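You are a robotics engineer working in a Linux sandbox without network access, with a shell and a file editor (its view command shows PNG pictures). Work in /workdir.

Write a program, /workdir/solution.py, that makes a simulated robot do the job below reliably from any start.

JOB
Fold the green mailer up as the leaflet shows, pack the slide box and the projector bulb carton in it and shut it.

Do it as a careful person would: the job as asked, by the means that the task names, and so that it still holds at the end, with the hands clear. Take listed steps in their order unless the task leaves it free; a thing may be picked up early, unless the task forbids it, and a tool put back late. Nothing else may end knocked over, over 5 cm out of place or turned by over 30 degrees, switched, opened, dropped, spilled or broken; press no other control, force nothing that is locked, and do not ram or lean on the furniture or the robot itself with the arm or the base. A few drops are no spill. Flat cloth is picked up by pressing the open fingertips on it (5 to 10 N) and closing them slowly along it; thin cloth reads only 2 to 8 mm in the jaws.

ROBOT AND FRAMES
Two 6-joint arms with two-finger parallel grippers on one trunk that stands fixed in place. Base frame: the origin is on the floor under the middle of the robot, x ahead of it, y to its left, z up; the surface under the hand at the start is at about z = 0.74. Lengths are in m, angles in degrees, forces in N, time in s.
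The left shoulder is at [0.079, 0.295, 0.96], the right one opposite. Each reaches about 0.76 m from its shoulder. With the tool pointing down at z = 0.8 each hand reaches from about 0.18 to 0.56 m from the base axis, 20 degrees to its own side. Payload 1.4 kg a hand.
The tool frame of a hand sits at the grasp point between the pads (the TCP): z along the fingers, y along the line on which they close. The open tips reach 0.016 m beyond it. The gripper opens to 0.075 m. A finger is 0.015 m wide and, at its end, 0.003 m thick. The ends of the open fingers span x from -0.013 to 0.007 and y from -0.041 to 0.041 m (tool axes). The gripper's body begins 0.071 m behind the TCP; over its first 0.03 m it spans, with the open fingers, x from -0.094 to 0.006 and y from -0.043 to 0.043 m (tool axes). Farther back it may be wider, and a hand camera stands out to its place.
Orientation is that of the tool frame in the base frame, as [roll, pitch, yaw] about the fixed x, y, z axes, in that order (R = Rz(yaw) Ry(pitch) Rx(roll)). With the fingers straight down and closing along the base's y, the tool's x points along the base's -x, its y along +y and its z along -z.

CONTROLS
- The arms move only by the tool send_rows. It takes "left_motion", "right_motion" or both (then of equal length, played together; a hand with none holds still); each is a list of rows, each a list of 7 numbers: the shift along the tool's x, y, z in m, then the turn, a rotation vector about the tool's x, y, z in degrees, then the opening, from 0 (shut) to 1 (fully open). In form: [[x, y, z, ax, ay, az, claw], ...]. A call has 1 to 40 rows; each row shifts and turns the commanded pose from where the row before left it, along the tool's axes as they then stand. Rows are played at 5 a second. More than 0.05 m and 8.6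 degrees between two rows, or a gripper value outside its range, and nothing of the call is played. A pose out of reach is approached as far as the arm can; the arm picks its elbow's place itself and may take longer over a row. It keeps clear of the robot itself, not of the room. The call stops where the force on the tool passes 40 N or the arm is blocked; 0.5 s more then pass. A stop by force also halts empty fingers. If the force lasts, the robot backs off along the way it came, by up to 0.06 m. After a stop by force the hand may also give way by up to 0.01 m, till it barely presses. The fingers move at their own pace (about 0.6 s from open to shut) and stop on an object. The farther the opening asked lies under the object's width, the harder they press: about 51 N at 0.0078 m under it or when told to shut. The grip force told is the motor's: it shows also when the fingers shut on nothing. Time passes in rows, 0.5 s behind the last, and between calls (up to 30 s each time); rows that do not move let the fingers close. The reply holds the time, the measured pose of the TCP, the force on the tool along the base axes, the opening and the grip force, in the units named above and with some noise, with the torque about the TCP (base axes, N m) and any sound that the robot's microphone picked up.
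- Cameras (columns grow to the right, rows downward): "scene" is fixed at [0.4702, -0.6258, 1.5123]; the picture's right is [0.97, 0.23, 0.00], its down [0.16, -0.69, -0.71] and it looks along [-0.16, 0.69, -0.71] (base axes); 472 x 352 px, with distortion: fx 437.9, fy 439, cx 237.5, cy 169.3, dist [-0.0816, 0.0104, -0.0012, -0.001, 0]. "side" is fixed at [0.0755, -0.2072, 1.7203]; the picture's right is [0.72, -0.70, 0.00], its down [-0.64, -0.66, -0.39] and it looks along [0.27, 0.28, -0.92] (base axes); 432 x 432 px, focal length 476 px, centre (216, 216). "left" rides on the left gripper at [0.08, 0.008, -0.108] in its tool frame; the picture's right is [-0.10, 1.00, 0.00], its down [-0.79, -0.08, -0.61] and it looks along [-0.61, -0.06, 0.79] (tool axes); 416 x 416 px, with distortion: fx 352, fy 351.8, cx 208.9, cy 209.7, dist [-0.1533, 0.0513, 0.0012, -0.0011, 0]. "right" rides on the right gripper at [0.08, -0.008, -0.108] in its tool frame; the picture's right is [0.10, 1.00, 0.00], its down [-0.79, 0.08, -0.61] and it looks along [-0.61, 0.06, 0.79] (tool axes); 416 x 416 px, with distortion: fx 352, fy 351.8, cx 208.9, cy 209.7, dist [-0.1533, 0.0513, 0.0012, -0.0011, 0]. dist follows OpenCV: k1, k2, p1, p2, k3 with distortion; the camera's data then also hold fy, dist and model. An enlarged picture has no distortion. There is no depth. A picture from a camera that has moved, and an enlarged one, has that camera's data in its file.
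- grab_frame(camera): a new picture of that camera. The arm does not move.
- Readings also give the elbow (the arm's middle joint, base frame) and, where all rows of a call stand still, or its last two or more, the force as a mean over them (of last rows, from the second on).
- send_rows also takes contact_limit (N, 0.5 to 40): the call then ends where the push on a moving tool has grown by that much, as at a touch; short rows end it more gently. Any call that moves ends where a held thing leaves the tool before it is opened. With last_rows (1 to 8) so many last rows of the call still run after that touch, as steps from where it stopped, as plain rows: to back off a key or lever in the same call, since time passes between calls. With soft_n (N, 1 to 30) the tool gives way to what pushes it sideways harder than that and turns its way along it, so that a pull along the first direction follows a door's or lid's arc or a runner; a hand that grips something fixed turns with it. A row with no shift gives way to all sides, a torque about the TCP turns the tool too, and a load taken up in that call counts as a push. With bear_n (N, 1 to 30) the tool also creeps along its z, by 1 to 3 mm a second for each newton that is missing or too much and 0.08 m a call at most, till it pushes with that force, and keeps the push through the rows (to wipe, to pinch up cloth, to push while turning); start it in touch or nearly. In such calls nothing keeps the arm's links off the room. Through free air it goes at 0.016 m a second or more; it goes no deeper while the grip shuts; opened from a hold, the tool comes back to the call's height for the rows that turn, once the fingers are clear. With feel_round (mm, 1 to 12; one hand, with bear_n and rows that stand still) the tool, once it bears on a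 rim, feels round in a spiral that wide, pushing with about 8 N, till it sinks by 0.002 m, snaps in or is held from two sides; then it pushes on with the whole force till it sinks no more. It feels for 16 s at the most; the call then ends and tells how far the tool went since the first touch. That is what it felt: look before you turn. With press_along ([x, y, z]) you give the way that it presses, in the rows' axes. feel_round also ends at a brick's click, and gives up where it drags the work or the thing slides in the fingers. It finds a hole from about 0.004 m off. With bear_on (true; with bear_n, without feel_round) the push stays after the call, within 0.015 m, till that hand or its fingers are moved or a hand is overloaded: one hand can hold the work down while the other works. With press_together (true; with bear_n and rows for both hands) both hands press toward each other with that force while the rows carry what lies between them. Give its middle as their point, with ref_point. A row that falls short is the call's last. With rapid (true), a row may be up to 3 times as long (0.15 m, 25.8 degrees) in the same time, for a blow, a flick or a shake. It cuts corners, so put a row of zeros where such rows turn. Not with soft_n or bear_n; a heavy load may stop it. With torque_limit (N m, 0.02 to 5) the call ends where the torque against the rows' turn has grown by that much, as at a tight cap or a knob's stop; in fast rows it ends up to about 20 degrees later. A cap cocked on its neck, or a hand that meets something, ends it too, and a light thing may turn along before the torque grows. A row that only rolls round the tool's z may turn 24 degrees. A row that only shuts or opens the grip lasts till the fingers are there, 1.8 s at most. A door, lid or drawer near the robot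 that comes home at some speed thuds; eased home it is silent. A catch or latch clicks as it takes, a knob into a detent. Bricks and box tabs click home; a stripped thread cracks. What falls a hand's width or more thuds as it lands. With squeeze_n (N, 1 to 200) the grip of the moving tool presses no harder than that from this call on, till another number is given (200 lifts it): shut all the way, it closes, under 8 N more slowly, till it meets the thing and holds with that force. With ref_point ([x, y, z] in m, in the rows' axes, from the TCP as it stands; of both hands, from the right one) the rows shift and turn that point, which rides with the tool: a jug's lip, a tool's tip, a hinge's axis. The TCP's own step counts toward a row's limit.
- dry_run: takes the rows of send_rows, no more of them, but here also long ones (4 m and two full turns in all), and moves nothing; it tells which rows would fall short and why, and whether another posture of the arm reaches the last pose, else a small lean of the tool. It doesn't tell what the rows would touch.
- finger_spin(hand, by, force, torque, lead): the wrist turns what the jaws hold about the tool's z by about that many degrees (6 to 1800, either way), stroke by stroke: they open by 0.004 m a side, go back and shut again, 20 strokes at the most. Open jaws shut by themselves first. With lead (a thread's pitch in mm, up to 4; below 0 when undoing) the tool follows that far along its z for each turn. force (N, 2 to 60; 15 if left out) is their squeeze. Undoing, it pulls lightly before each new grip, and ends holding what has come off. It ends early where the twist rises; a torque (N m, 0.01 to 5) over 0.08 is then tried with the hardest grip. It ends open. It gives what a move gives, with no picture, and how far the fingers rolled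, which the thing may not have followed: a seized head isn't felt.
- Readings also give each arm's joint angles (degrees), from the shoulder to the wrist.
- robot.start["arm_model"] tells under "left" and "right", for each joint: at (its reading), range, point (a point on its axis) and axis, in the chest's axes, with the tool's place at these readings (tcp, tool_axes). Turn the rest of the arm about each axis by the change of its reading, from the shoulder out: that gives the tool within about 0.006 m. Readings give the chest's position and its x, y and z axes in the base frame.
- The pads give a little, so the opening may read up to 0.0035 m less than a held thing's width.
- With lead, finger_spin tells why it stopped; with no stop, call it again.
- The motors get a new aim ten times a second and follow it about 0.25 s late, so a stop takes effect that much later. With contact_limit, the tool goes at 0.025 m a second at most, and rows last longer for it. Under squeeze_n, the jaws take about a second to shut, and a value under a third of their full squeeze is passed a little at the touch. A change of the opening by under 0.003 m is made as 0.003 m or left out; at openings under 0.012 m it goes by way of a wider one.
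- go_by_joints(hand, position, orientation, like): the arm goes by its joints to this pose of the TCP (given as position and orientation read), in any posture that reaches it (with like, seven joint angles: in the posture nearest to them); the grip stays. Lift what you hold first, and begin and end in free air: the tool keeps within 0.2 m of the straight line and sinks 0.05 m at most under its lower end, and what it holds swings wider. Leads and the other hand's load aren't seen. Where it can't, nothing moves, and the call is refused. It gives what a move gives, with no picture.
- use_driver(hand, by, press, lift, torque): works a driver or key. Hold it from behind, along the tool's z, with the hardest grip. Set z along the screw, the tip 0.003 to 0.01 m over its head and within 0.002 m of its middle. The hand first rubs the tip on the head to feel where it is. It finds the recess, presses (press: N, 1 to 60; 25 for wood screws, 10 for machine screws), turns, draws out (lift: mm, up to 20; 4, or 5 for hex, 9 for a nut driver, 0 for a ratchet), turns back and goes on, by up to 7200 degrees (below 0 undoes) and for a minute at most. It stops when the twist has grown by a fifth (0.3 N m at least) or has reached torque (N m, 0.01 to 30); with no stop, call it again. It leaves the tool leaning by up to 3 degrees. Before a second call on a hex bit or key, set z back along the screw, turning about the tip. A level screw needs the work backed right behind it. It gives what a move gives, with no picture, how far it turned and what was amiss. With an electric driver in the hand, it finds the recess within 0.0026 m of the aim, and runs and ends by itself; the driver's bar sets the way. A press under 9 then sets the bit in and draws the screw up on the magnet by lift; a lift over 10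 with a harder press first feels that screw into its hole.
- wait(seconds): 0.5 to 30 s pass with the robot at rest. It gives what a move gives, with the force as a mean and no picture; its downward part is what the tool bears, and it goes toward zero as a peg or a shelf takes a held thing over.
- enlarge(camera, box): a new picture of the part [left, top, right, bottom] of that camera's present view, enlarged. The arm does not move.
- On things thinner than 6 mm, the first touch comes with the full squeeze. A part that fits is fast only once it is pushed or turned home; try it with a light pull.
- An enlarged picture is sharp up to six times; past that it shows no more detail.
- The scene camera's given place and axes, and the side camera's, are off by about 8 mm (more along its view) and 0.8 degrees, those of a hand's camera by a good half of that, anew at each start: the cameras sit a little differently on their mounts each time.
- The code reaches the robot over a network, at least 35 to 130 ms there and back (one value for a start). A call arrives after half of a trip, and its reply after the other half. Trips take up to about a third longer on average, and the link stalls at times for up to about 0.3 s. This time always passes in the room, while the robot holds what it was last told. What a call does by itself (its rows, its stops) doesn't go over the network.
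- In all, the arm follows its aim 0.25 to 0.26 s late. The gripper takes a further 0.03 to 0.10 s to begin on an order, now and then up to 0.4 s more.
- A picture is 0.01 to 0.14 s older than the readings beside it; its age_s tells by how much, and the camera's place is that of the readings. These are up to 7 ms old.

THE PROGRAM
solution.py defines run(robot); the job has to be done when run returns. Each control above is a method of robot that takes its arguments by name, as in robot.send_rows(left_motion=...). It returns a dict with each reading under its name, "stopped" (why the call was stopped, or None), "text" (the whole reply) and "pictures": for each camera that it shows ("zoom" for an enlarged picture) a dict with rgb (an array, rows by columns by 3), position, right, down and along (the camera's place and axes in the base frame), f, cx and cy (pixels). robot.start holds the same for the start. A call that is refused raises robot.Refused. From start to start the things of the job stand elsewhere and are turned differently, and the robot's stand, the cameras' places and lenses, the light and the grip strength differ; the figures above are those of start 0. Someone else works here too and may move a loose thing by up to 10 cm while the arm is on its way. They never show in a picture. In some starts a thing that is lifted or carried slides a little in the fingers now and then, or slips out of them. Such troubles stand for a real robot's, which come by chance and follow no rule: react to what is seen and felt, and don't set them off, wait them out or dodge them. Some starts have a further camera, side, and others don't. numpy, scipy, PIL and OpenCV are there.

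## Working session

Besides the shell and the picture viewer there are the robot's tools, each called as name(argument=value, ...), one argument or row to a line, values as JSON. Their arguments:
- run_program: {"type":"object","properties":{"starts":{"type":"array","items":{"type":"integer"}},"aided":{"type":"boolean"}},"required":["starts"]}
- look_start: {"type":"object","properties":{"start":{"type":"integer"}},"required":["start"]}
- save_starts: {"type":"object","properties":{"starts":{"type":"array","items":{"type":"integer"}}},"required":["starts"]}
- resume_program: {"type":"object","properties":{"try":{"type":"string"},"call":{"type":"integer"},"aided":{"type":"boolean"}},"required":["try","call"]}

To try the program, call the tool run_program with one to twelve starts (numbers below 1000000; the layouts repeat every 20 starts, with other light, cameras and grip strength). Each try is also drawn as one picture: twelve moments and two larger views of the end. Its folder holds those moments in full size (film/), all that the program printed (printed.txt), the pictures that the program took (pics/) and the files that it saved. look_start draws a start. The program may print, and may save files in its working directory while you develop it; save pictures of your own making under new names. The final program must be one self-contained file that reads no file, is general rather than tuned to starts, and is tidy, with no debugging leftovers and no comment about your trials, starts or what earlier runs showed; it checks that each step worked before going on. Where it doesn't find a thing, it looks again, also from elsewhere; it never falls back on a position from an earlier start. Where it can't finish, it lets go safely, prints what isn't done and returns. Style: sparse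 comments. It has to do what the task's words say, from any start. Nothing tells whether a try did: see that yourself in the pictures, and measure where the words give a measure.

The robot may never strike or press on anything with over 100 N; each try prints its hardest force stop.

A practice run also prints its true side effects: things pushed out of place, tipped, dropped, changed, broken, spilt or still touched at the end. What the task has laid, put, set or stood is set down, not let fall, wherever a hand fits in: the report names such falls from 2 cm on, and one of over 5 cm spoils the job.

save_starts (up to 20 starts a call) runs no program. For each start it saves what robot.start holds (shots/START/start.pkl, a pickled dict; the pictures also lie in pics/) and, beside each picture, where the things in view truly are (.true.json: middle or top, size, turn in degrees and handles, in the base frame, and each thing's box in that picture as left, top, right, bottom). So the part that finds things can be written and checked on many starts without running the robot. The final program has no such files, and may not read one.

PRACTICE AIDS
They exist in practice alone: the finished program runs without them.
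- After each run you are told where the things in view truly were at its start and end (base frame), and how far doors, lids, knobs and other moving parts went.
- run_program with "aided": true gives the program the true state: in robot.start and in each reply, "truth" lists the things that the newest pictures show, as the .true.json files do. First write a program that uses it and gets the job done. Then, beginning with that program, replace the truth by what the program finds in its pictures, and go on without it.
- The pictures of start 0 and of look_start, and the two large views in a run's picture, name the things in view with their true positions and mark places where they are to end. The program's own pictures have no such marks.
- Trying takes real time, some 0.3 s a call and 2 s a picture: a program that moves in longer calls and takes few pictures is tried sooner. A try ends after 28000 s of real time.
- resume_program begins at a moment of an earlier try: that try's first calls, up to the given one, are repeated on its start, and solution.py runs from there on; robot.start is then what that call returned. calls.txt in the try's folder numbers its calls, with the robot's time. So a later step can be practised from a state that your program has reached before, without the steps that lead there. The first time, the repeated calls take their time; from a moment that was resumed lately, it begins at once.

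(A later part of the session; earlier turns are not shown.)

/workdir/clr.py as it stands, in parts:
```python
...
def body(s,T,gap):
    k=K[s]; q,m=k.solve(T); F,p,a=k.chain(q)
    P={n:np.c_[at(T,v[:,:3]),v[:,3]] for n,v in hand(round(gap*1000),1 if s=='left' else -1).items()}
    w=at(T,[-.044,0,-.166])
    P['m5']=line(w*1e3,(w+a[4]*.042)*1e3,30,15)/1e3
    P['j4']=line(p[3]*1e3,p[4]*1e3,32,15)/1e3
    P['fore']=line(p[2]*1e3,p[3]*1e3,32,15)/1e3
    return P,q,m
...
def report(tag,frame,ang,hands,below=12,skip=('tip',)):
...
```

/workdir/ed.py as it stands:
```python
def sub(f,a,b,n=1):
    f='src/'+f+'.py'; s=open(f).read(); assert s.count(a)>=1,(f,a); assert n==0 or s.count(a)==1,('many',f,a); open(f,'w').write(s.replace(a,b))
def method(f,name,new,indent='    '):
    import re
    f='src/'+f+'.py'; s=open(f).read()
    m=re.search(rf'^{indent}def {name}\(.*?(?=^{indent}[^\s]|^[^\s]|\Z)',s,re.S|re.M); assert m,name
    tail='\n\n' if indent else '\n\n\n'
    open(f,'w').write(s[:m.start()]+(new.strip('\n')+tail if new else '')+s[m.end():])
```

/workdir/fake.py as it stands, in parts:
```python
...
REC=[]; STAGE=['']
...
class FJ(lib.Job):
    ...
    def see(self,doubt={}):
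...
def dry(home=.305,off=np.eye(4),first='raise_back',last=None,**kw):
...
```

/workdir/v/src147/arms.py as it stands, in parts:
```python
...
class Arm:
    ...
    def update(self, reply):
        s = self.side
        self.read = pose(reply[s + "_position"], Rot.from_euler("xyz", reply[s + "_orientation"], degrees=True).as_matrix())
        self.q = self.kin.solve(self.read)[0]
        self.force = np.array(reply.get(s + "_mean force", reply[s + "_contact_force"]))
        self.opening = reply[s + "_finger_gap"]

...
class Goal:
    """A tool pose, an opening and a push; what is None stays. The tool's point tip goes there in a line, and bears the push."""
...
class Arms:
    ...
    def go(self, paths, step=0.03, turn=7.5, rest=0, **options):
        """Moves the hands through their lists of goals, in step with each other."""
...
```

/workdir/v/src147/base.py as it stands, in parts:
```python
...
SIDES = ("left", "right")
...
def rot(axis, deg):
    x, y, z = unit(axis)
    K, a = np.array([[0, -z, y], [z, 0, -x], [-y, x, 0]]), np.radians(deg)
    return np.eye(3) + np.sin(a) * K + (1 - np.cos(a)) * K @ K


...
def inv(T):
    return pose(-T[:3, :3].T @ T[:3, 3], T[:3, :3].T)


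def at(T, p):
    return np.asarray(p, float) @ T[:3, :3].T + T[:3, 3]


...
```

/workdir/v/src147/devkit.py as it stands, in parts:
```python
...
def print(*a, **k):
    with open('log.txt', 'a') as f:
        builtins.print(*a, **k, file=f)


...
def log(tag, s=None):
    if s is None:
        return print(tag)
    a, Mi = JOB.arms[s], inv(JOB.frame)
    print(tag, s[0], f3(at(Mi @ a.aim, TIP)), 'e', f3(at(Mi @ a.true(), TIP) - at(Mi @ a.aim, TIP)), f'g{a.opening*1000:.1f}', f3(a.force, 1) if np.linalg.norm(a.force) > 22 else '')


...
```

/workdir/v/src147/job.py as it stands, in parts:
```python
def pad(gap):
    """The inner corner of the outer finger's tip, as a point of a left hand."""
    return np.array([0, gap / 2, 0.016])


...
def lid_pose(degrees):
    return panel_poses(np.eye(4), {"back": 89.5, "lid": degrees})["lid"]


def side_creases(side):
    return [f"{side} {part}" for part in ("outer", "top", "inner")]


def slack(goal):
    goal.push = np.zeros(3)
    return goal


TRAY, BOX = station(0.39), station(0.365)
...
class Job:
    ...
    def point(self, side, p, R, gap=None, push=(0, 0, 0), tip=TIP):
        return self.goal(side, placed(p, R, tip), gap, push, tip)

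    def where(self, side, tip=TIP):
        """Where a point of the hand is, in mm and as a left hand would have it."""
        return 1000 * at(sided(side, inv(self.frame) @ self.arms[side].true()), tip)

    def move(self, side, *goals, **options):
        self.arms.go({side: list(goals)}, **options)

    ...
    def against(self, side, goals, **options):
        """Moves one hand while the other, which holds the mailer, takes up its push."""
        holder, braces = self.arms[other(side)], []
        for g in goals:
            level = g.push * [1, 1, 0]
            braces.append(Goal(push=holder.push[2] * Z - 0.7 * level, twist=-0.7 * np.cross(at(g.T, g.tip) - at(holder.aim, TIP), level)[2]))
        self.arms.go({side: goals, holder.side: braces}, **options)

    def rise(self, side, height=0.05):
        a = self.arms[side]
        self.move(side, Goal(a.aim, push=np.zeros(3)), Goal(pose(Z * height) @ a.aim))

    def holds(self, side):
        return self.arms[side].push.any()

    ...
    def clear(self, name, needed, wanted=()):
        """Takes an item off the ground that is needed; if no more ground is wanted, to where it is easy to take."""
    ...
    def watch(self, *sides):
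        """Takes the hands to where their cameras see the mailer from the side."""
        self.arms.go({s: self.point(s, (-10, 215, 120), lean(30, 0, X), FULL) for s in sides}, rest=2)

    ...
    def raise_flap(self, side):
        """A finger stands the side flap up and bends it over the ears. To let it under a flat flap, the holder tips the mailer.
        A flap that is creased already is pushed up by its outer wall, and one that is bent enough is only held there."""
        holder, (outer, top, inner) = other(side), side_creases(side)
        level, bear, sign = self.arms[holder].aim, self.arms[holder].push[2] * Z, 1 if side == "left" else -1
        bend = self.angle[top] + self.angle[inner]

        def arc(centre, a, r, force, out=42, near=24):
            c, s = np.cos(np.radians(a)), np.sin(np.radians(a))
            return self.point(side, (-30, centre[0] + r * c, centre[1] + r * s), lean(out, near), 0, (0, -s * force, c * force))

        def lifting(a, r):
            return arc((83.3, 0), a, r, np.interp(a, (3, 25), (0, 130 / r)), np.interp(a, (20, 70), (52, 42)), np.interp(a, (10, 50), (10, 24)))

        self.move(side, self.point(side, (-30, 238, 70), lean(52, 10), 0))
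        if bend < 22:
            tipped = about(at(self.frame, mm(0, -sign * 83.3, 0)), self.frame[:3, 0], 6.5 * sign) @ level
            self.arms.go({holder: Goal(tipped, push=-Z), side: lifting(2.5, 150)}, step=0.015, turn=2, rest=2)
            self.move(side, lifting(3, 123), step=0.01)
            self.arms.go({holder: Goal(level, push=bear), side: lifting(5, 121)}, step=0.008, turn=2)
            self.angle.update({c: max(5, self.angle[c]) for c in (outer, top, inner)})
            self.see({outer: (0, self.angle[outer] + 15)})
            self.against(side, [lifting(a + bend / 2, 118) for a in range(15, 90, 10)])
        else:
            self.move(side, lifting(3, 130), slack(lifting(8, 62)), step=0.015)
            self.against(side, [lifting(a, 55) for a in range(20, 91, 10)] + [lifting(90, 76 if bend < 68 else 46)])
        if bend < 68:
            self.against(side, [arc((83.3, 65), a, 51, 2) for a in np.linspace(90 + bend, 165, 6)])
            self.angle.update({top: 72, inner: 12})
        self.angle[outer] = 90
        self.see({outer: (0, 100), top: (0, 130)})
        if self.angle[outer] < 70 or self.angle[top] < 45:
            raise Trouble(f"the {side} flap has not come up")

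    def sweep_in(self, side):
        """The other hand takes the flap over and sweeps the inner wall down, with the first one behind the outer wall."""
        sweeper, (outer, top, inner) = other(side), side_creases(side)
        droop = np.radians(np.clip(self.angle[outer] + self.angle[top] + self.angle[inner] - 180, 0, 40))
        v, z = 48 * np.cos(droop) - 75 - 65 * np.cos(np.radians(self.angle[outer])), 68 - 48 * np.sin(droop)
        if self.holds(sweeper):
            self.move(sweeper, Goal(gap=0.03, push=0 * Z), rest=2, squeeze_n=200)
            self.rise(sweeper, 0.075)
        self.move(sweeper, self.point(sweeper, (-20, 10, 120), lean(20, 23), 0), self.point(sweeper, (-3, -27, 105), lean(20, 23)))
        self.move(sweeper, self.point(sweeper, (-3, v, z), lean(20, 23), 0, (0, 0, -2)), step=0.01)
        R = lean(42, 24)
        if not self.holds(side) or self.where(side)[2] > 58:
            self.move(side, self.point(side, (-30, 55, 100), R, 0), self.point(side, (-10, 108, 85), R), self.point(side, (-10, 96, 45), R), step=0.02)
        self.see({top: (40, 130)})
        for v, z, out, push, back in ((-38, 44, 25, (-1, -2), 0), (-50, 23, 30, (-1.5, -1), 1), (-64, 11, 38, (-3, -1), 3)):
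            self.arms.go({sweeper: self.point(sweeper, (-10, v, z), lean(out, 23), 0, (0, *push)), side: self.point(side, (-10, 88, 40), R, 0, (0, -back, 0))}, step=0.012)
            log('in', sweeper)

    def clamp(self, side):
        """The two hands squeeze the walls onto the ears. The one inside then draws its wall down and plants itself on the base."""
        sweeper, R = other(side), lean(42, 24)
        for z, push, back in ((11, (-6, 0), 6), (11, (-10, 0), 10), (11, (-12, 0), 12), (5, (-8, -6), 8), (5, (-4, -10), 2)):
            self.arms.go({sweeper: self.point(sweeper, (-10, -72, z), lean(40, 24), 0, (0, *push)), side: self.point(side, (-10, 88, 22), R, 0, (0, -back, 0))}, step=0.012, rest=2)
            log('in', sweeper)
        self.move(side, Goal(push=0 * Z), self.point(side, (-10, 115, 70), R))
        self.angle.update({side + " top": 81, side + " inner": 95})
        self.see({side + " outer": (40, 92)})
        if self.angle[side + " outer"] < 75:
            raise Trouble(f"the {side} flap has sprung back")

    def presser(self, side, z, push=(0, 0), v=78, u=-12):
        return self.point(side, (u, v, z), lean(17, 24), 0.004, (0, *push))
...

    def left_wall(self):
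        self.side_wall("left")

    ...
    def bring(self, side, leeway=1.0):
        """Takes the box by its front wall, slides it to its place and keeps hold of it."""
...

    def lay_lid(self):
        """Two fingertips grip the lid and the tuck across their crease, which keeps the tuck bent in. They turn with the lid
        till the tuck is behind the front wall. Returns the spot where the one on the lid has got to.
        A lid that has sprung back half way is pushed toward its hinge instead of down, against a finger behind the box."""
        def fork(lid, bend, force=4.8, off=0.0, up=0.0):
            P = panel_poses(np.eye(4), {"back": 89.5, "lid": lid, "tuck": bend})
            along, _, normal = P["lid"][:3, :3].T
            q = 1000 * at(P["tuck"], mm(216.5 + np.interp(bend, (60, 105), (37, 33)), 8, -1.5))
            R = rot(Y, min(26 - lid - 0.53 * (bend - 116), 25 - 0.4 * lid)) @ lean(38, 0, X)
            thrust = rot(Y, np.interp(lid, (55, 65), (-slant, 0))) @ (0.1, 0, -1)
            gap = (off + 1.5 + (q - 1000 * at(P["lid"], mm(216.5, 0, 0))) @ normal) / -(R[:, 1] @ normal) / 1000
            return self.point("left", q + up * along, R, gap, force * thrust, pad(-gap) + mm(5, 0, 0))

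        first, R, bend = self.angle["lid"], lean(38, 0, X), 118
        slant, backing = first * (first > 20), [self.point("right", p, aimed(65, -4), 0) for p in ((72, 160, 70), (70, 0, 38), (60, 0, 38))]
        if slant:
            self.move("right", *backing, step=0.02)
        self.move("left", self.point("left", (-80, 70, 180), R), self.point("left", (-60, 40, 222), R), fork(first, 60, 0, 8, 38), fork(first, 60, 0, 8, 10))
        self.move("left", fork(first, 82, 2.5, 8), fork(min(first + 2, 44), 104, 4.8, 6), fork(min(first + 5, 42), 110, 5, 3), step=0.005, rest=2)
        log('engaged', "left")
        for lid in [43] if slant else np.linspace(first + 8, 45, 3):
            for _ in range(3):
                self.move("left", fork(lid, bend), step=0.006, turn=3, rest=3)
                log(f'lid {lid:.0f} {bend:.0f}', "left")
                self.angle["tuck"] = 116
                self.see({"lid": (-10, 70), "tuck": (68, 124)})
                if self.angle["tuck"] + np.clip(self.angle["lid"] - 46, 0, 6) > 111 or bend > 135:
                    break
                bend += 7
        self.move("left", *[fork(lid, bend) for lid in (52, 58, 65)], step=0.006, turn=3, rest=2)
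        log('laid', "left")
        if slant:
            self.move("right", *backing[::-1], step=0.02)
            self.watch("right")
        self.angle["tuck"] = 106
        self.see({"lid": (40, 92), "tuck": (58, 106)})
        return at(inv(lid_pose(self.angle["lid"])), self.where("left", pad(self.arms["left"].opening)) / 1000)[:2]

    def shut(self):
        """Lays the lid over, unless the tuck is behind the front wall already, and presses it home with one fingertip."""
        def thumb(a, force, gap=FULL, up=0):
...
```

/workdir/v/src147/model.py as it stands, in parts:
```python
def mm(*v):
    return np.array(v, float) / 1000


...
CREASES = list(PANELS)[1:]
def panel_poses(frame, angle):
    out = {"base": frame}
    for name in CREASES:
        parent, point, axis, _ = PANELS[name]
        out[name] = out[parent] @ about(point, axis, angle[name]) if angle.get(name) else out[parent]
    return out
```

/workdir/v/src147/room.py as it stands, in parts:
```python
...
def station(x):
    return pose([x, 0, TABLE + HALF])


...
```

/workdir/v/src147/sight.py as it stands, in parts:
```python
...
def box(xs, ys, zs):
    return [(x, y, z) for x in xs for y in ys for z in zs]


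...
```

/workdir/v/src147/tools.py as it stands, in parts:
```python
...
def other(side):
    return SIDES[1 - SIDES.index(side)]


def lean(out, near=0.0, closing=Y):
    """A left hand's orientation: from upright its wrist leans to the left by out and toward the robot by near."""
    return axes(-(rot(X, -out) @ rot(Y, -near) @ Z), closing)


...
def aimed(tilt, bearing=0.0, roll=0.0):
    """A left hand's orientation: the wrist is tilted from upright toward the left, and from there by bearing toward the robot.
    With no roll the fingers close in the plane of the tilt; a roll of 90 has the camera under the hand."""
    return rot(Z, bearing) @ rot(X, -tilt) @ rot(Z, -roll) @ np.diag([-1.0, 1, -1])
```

```bash
cd /workdir && cat > e148.py <<'EOF'
from ed import *
method('job','lay_lid','''
    def lay_lid(self):
        """Two fingertips grip the lid and the tuck across their crease, which keeps the tuck bent in. They turn with the lid
        till the tuck is behind the front wall. Returns the spot where the one on the lid has got to.
        A lid that has sprung back half way has its tuck pushed square to its face, against a finger behind the box."""
        def fork(lid, bend, force=4.8, off=0.0, up=0.0, square=False):
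            P = panel_poses(np.eye(4), {"back": 89.5, "lid": lid, "tuck": bend})
            along, _, normal = P["lid"][:3, :3].T
            q = 1000 * at(P["tuck"], mm(216.5 + np.interp(bend, (60, 105), (37, 33)), 8, -1.5))
            R = rot(Y, min(26 - lid - 0.53 * (bend - 116), 25 - 0.4 * lid)) @ lean(38, 0, X)
            thrust = P["tuck"][:3, 2] if square else 0.1 * X - Z
            gap = (off + 1.5 + (q - 1000 * at(P["lid"], mm(216.5, 0, 0))) @ normal) / -(R[:, 1] @ normal) / 1000
            return self.point("left", q + up * along, R, gap, force * thrust, pad(-gap) + mm(5, 0, 0))

        first, R, bend = self.angle["lid"], lean(38, 0, X), 118
        approach = [self.point("left", (-80, 70, 180), R), self.point("left", (-60, 40, 222), R), fork(first, 60, 0, 8, 38), fork(first, 60, 0, 8, 10)]
        if first > 20:
            backing = [self.point("right", p, aimed(65, -4), 0, (0, 0, 0)) for p in ((72, 160, 70), (70, 0, 38), (60, 0, 38))]
            self.move("right", *backing, step=0.02)
            self.move("left", *approach)
            pushes = ((first + 2, 62, 0.5), (60, 72, 2.5), (68, 86, 4), (66, 97, 5), (56, 106, 5.5), (46, 113, 5.5))
            for k in pushes:
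                self.against("left", [fork(*k, 8, square=True)], step=0.005, turn=3)
                log(f'push {k}', "left")
            self.against("left", [fork(46, bend)], step=0.005, turn=3)
            self.move("right", *backing[::-1], step=0.02)
            self.watch("right")
        else:
            self.move("left", *approach)
            self.move("left", fork(first, 82, 2.5, 8), fork(first + 2, 104, 4.8, 6), fork(first + 5, 110, 5, 3), step=0.005, rest=2)
        log('engaged', "left")
        for lid in [46] if first > 20 else np.linspace(first + 8, 45, 3):
            for _ in range(3):
                self.move("left", fork(lid, bend), step=0.006, turn=3, rest=3)
                log(f'lid {lid:.0f} {bend:.0f}', "left")
                self.angle["tuck"] = 116
                self.see({"lid": (-10, 70), "tuck": (68, 124)})
                if self.angle["tuck"] + np.clip(self.angle["lid"] - 46, 0, 6) > 111 or bend > 135:
                    break
                bend += 7
        self.move("left", *[fork(lid, bend) for lid in (52, 58, 65)], step=0.006, turn=3, rest=2)
        log('laid', "left")
        self.angle["tuck"] = 106
        self.see({"lid": (40, 92), "tuck": (58, 106)})
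        return at(inv(lid_pose(self.angle["lid"])), self.where("left", pad(self.arms["left"].opening)) / 1000)[:2]
''')
sub('job','''        A flap that is creased already is pushed up by its outer wall, and one that is bent enough is only held there."""''',
'''        A flap that is creased already is pushed up by its outer wall; if it is bent far, with the second finger over its top."""''')
sub('job','''        self.move(side, self.point(side, (-30, 238, 70), lean(52, 10), 0))
''','''        def astride(a, away=0, down=0):
            g, R = lifting(a, 57), lean(min(70, 132 - a), 10)
            p = (-30, 83.3, 0) + rot(X, a) @ (0, 57, -1.5) - away * R[:, 2]
            return Goal(self.point(side, p, R, tip=pad(0.022)).T, 0.022, g.push * (away == 0) - down * Z)

        self.move(side, self.point(side, (-30, 238, 70), lean(52, 10), 0))
''')
sub('job','''        else:
            self.move(side, lifting(3, 130), slack(lifting(8, 62)), step=0.015)
            self.against(side, [lifting(a, 55) for a in range(20, 91, 10)] + [lifting(90, 76 if bend < 68 else 46)])
        if bend < 68:
''','''        elif bend < 52:
            self.move(side, lifting(3, 130), slack(lifting(8, 62)), step=0.015)
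            self.against(side, [lifting(a, 55) for a in range(20, 91, 10)] + [lifting(90, 76)])
        else:
            first = max(30, self.angle[outer] - 5)
            self.move(side, astride(first, 60), astride(first, 15), step=0.015)
            self.against(side, [astride(a) for a in np.linspace(first, 90, 6)] + [astride(90, down=5)], step=0.008)
            log('astride', side)
        if bend < 52:
''')
sub('job','''        def astride(a, away=0, down=0):
            g, R = lifting(a, 57), lean(min(70, 132 - a), 10)
            p = (-30, 83.3, 0) + rot(X, a) @ (0, 57, -1.5) - away * R[:, 2]
            return Goal(self.point(side, p, R, tip=pad(0.022)).T, 0.022, g.push * (away == 0) - down * Z)
''','''        def astride(a, away=0, down=0):
            R, wall = lean(min(70, 132 - a), 10), rot(X, a)
            p = (-30, 83.3, 0) + wall @ (0, 57, -1.5) - away * R[:, 2]
            return self.point(side, p, R, 0.022, 2.3 * (away == 0) * wall[:, 2] - down * Z, pad(0.022))
''')
method('job','sweep_in','''
    def sweep_in(self, side):
        """The other hand takes the flap over and sweeps the inner wall down, with the first one behind the outer wall or astride it."""
        sweeper, (outer, top, inner), R = other(side), side_creases(side), lean(42, 24)
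        astride = self.holds(side) and self.arms[side].gap > 0
        droop = np.radians(np.clip(self.angle[outer] + self.angle[top] + self.angle[inner] - 180, -35, 40))
        v, z = 48 * np.cos(droop) - 75 - 65 * np.cos(np.radians(self.angle[outer])), 68 - 48 * np.sin(droop)

        def stroke(v, z, out, push, back):
            backing = self.point(side, (-10, 88, 40), R, 0, (0, -back, 0))
            if astride:
                backing = Goal(push=backing.push * (1 + 1 / back) - 3 * Z)
            self.arms.go({sweeper: self.point(sweeper, (-10, v, z), lean(out, 23), 0, (0, *push)), side: backing}, step=0.012)
            log('in', sweeper)

        if self.holds(sweeper):
            self.move(sweeper, Goal(gap=0.03, push=0 * Z), rest=2, squeeze_n=200)
            self.rise(sweeper, 0.075)
        self.move(sweeper, self.point(sweeper, (-20, 10, 120), lean(20, 23), 0), self.point(sweeper, (-3, -27, max(105, z + 24)), lean(20, 23)))
        self.move(sweeper, self.point(sweeper, (-3, v, min(z, 68)), lean(20, 23), 0, (0, 0, -2)), step=0.01)
        if not astride:
            self.move(side, self.point(side, (-30, 55, 100), R, 0), self.point(side, (-10, 108, 85), R), self.point(side, (-10, 96, 45), R), step=0.02)
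        self.see({top: (40, 130)})
        stroke(-38, 44, 25, (-1, -2), 0)
        stroke(-50, 23, 30, (-1.5, -1), 1)
        stroke(-64, 11, 38, (-3, -1), 3)
        if astride:
            stroke(-72, 11, 40, (-6, 0), 5)
            stroke(-72, 5, 40, (-4, -10), 1)
            self.move(side, Goal(push=0 * Z), self.point(side, (-20, 105, 90), R), self.point(side, (-10, 110, 60), R, 0), self.point(side, (-10, 90, 22), R), step=0.015)
''')
sub('job','''            backing = self.point(side, (-10, 88, 40), R, 0, (0, -back, 0))
            if astride:
                backing = Goal(push=backing.push * (1 + 1 / back) - 3 * Z)
            self.arms.go({sweeper: self.point(sweeper, (-10, v, z), lean(out, 23), 0, (0, *push)), side: backing}, step=0.012)
''','''            backing = self.point(side, (-10, 88, 40), R, 0, (0, -back - astride, -3 * astride))
            inside = self.point(sweeper, (-10, v, z), lean(out, 23), 0, (0, *push))
            self.arms.go({sweeper: inside, side: Goal(push=backing.push) if astride else backing}, step=0.012)
''')
sub('job','astride = self.holds(side) and self.arms[side].gap > 0','astride = int(self.holds(side) and self.arms[side].gap > 0)')
EOF
python3 e148.py && cat > g20.py <<'EOF'
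from fake import *
import fake
R=dry(first='left_wall',last='left_wall'); J=fake.JOB
def plate(rs):
    m=9
    for x in rs:
        P=np.vstack(list(clr.body(x[1],x[2],x[3])[0].values()))
        d=np.maximum(np.array([-1,-1,.80])-P[:,:3],P[:,:3]-[.16,1,.89]); m=min(m,(np.linalg.norm(np.maximum(d,0),axis=1)-P[:,3]).min())
    return round(m*1000)
for side in SIDES:
    J.frame=BOX; J.angle.update(dict.fromkeys(CREASES,0.)); J.angle.update({c:90 for c in CREASES if 'ear' in c or c in('front','back')})
    J.angle.update({side+' outer':52,side+' top':60,side+' inner':5}); J.watch(*SIDES); J.bring(other(side),1.5); REC.clear()
    J.raise_flap(side); rs=list(REC); print(side,len(rs),'spare',min(r[6] for r in rs),'lean',max(r[7] for r in rs),'plate',plate(rs))
    if side=='left':
        for r in [r for r in rs if r[1]==side][4::3]:
            clr.report('s',J.frame,{**J.angle,side+' outer':52},{side:(r[2],r[3])},8,())
    REC.clear(); J.sweep_in(side); rs=list(REC); print(side,len(rs),'spare',min(r[6] for r in rs),'lean',max(r[7] for r in rs),'plate',plate(rs))
    cur={side:(R[0][2],0)}
    if side=='left':
        cur={}
        for i,r in enumerate(rs):
            cur[r[1]]=(r[2],r[3])
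            if len(cur)==2 and i%5==0: clr.report('w',J.frame,J.angle,cur,-99)
for x in (.365,.39):
  for first in (30,44,53):
    J.frame=station(x); J.angle.update(dict.fromkeys(CREASES,90.)); J.angle.update(lid=first,tuck=60); J.arms.go({s:Goal(push=0*Z) for s in SIDES}); J.watch('left','right'); REC.clear(); J.lay_lid()
    print(x,first,len(REC),'spare',min(r[6] for r in REC),'lean',max(r[7] for r in REC),'plate',plate(REC),'gap',max(r[3] for r in REC if r[1]=='left'),min(r[3] for r in REC if r[1]=='left'))
EOF
python3 g20.py
```

```text
Drawing back, as the right hand cannot reach [ 0.21 -0.12  0.76].
Drawing back, as the right hand cannot reach [ 0.17 -0.17  0.79].
Drawing back, as the right hand cannot reach [ 0.17 -0.17  0.79].
left_wall TROUBLE the crease 'left back ear' does not stay foldedTraceback (most recent call last):
  File "/workdir/g20.py", line 11, in <module>
    J.frame=BOX; J.angle.update(dict.fromkeys(CREASES,0.)); J.angle.update({c:90 for c in CREASES if 'ear' in c or c in('front','back')})
            ^^^
NameError: name 'BOX' is not defined. Did you mean: 'box'?
```

```bash
cd /workdir && sed -i "s/^R=dry(first='left_wall',last='left_wall'); J=fake.JOB/R=dry(first='close',last='close'); J=fake.JOB; BOX=lib.BOX/" g20.py && python3 g20.py
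```

```text
left 41 spare 17.730301830693236 lean 0.0 plate 43
s | l q[-16, 26, 127, 31, 37, -25] sp35 
s | l q[-12, 27, 133, 21, 27, -27] sp25 
s | l q[-6, 30, 139, -1, 20, -16] sp18 
s | l q[1, 33, 143, -26, 23, 2] sp21 tip/Linner:-0 tip/Ltop:0 tip/Louter:7
s | l q[4, 33, 144, -32, 24, 8] sp22 tip/Linner:-3 tip/Louter:-3 tip/Ltop:-3 finger/Linner:-1 finger/Louter:1 finger/Ltop:1
s | l q[8, 28, 143, -25, 32, 14] sp30 finger/Linner:-4 finger/Ltop:-3 finger/Louter:0 tip/Linner:5 tip/Ltop:5 tip/Louter:6
s | l q[15, 21, 139, -10, 46, 20] sp36 finger/Linner:-5 finger/Ltop:5 finger/Lwing:7
s | l q[20, 19, 135, -2, 56, 24] sp40 finger/Linner:-9 finger/Lwing:1 tip/Lfront ear:4 rail/Lwing:4
left 59 spare 28.354325762998997 lean 0.0 plate 38
w | r q[45, 29, 117, 0, 90, 40] sp58  | l q[20, 19, 135, -2, 56, 24] sp40  | LR tip/finger:31
w | r q[45, 34, 120, -10, 87, 40] sp55  | l q[20, 19, 135, -2, 56, 24] sp40  | LR tip/finger:25
w | r q[45, 37, 123, -23, 83, 39] sp52  | l q[20, 19, 135, -2, 56, 24] sp40  | LR finger/rail:20
w | r q[45, 39, 123, -26, 82, 39] sp52  | l q[20, 19, 135, -2, 56, 24] sp40  | LR finger/rail:13
w | r q[45, 39, 123, -27, 82, 39] sp52  | l q[20, 15, 139, -6, 59, 22] sp36  | LR tip/rail:18
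w | r q[45, 39, 123, -27, 82, 39] sp52  | l q[17, 14, 146, -20, 62, 16] sp29  | LR tip/finger:43
right 41 spare 17.733934171557678 lean 0.0 plate 43
right 59 spare 28.384565209126208 lean 0.0 plate 38
0.365 30 134 spare 23.00281424827577 lean 0.0 plate 60 gap 0.075 0.03442623983433809
0.365 44 123 spare 23.00281424827577 lean 0.0 plate 60 gap 0.075 0.03442623983433809
0.365 53 118 spare 23.002814248275797 lean 0.0 plate 60 gap 0.075 0.03442623983433809
0.39 30 134 spare 19.920150717107646 lean 0.0 plate 84 gap 0.075 0.03442623983433809
0.39 44 123 spare 19.920150717107674 lean 0.0 plate 84 gap 0.075 0.03442623983433809
0.39 53 118 spare 19.920150717107674 lean 0.0 plate 84 gap 0.075 0.03442623983433809
```

```bash
cd /workdir && python3 - <<'EOF'
from ed import *
sub('job','R, wall = lean(min(70, 132 - a), 10), rot(X, a)','R, wall = lean(min(70, 132 - a), np.interp(a, (55, 85), (10, 22))), rot(X, a)')
EOF
sed -i 's/\[4::3\]/[10::2]/' g20.py; python3 g20.py | head -24
```

```text
left 41 spare 17.730301830693236 lean 0.0 plate 27
s | l q[-6, 30, 139, -1, 20, -16] sp18 
s | l q[0, 32, 143, -22, 22, -1] sp20 tip/Linner:7 tip/Ltop:7
s | l q[3, 34, 143, -30, 24, 6] sp22 tip/Linner:-3 tip/Ltop:-0 finger/Linner:2 finger/Ltop:3 tip/Louter:4 finger/Louter:8
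s | l q[4, 33, 145, -33, 24, 8] sp22 tip/Louter:-3 tip/Linner:-3 tip/Ltop:-3 finger/Linner:-1 finger/Ltop:1 finger/Louter:1
s | l q[7, 30, 149, -42, 30, 11] sp26 finger/Ltop:-4 finger/Linner:-4 finger/Louter:-3 tip/Louter:1 tip/Linner:2 tip/Ltop:2
s | l q[12, 22, 151, -36, 42, 16] sp24 finger/Linner:-5 finger/Ltop:-3 finger/Louter:4 tip/Linner:7
s | l q[19, 16, 151, -30, 55, 20] sp24 finger/Linner:-7 tip/Lfront ear:5 finger/Ltop:5 tip/front:8
s | l q[25, 13, 148, -21, 66, 24] sp27 finger/Linner:-7 tip/Lfront ear:4
s | l q[25, 13, 148, -21, 66, 24] sp27 finger/Linner:-7 tip/Lfront ear:4
left 59 spare 27.495008891423026 lean 0.0 plate 27
w | r q[45, 29, 117, 0, 90, 40] sp58  | l q[25, 13, 148, -21, 66, 24] sp27  | LR tip/finger:31
w | r q[45, 34, 120, -10, 87, 40] sp55  | l q[25, 13, 148, -21, 66, 24] sp27  | LR tip/finger:24
w | r q[45, 37, 123, -23, 83, 39] sp52  | l q[25, 13, 148, -21, 66, 24] sp27  | LR finger/rail:18
w | r q[45, 39, 123, -26, 82, 39] sp52  | l q[25, 13, 148, -21, 66, 24] sp27  | LR finger/rail:12
w | r q[45, 39, 123, -27, 82, 39] sp52  | l q[23, 10, 147, -18, 65, 22] sp28  | LR tip/rail:18
w | r q[45, 39, 123, -27, 82, 39] sp52  | l q[17, 14, 146, -20, 62, 16] sp29  | LR tip/finger:43
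right 41 spare 17.733934171557678 lean 0.0 plate 27
right 59 spare 27.520763659539284 lean 0.0 plate 27
0.365 30 134 spare 23.002814248275712 lean 0.0 plate 60 gap 0.075 0.03442623983433809
0.365 44 123 spare 23.002814248275712 lean 0.0 plate 60 gap 0.075 0.03442623983433809
0.365 53 118 spare 23.002814248275683 lean 0.0 plate 60 gap 0.075 0.03442623983433809
0.39 30 134 spare 19.92015071710756 lean 0.0 plate 84 gap 0.075 0.03442623983433809
0.39 44 123 spare 19.92015071710759 lean 0.0 plate 84 gap 0.075 0.03442623983433809
```

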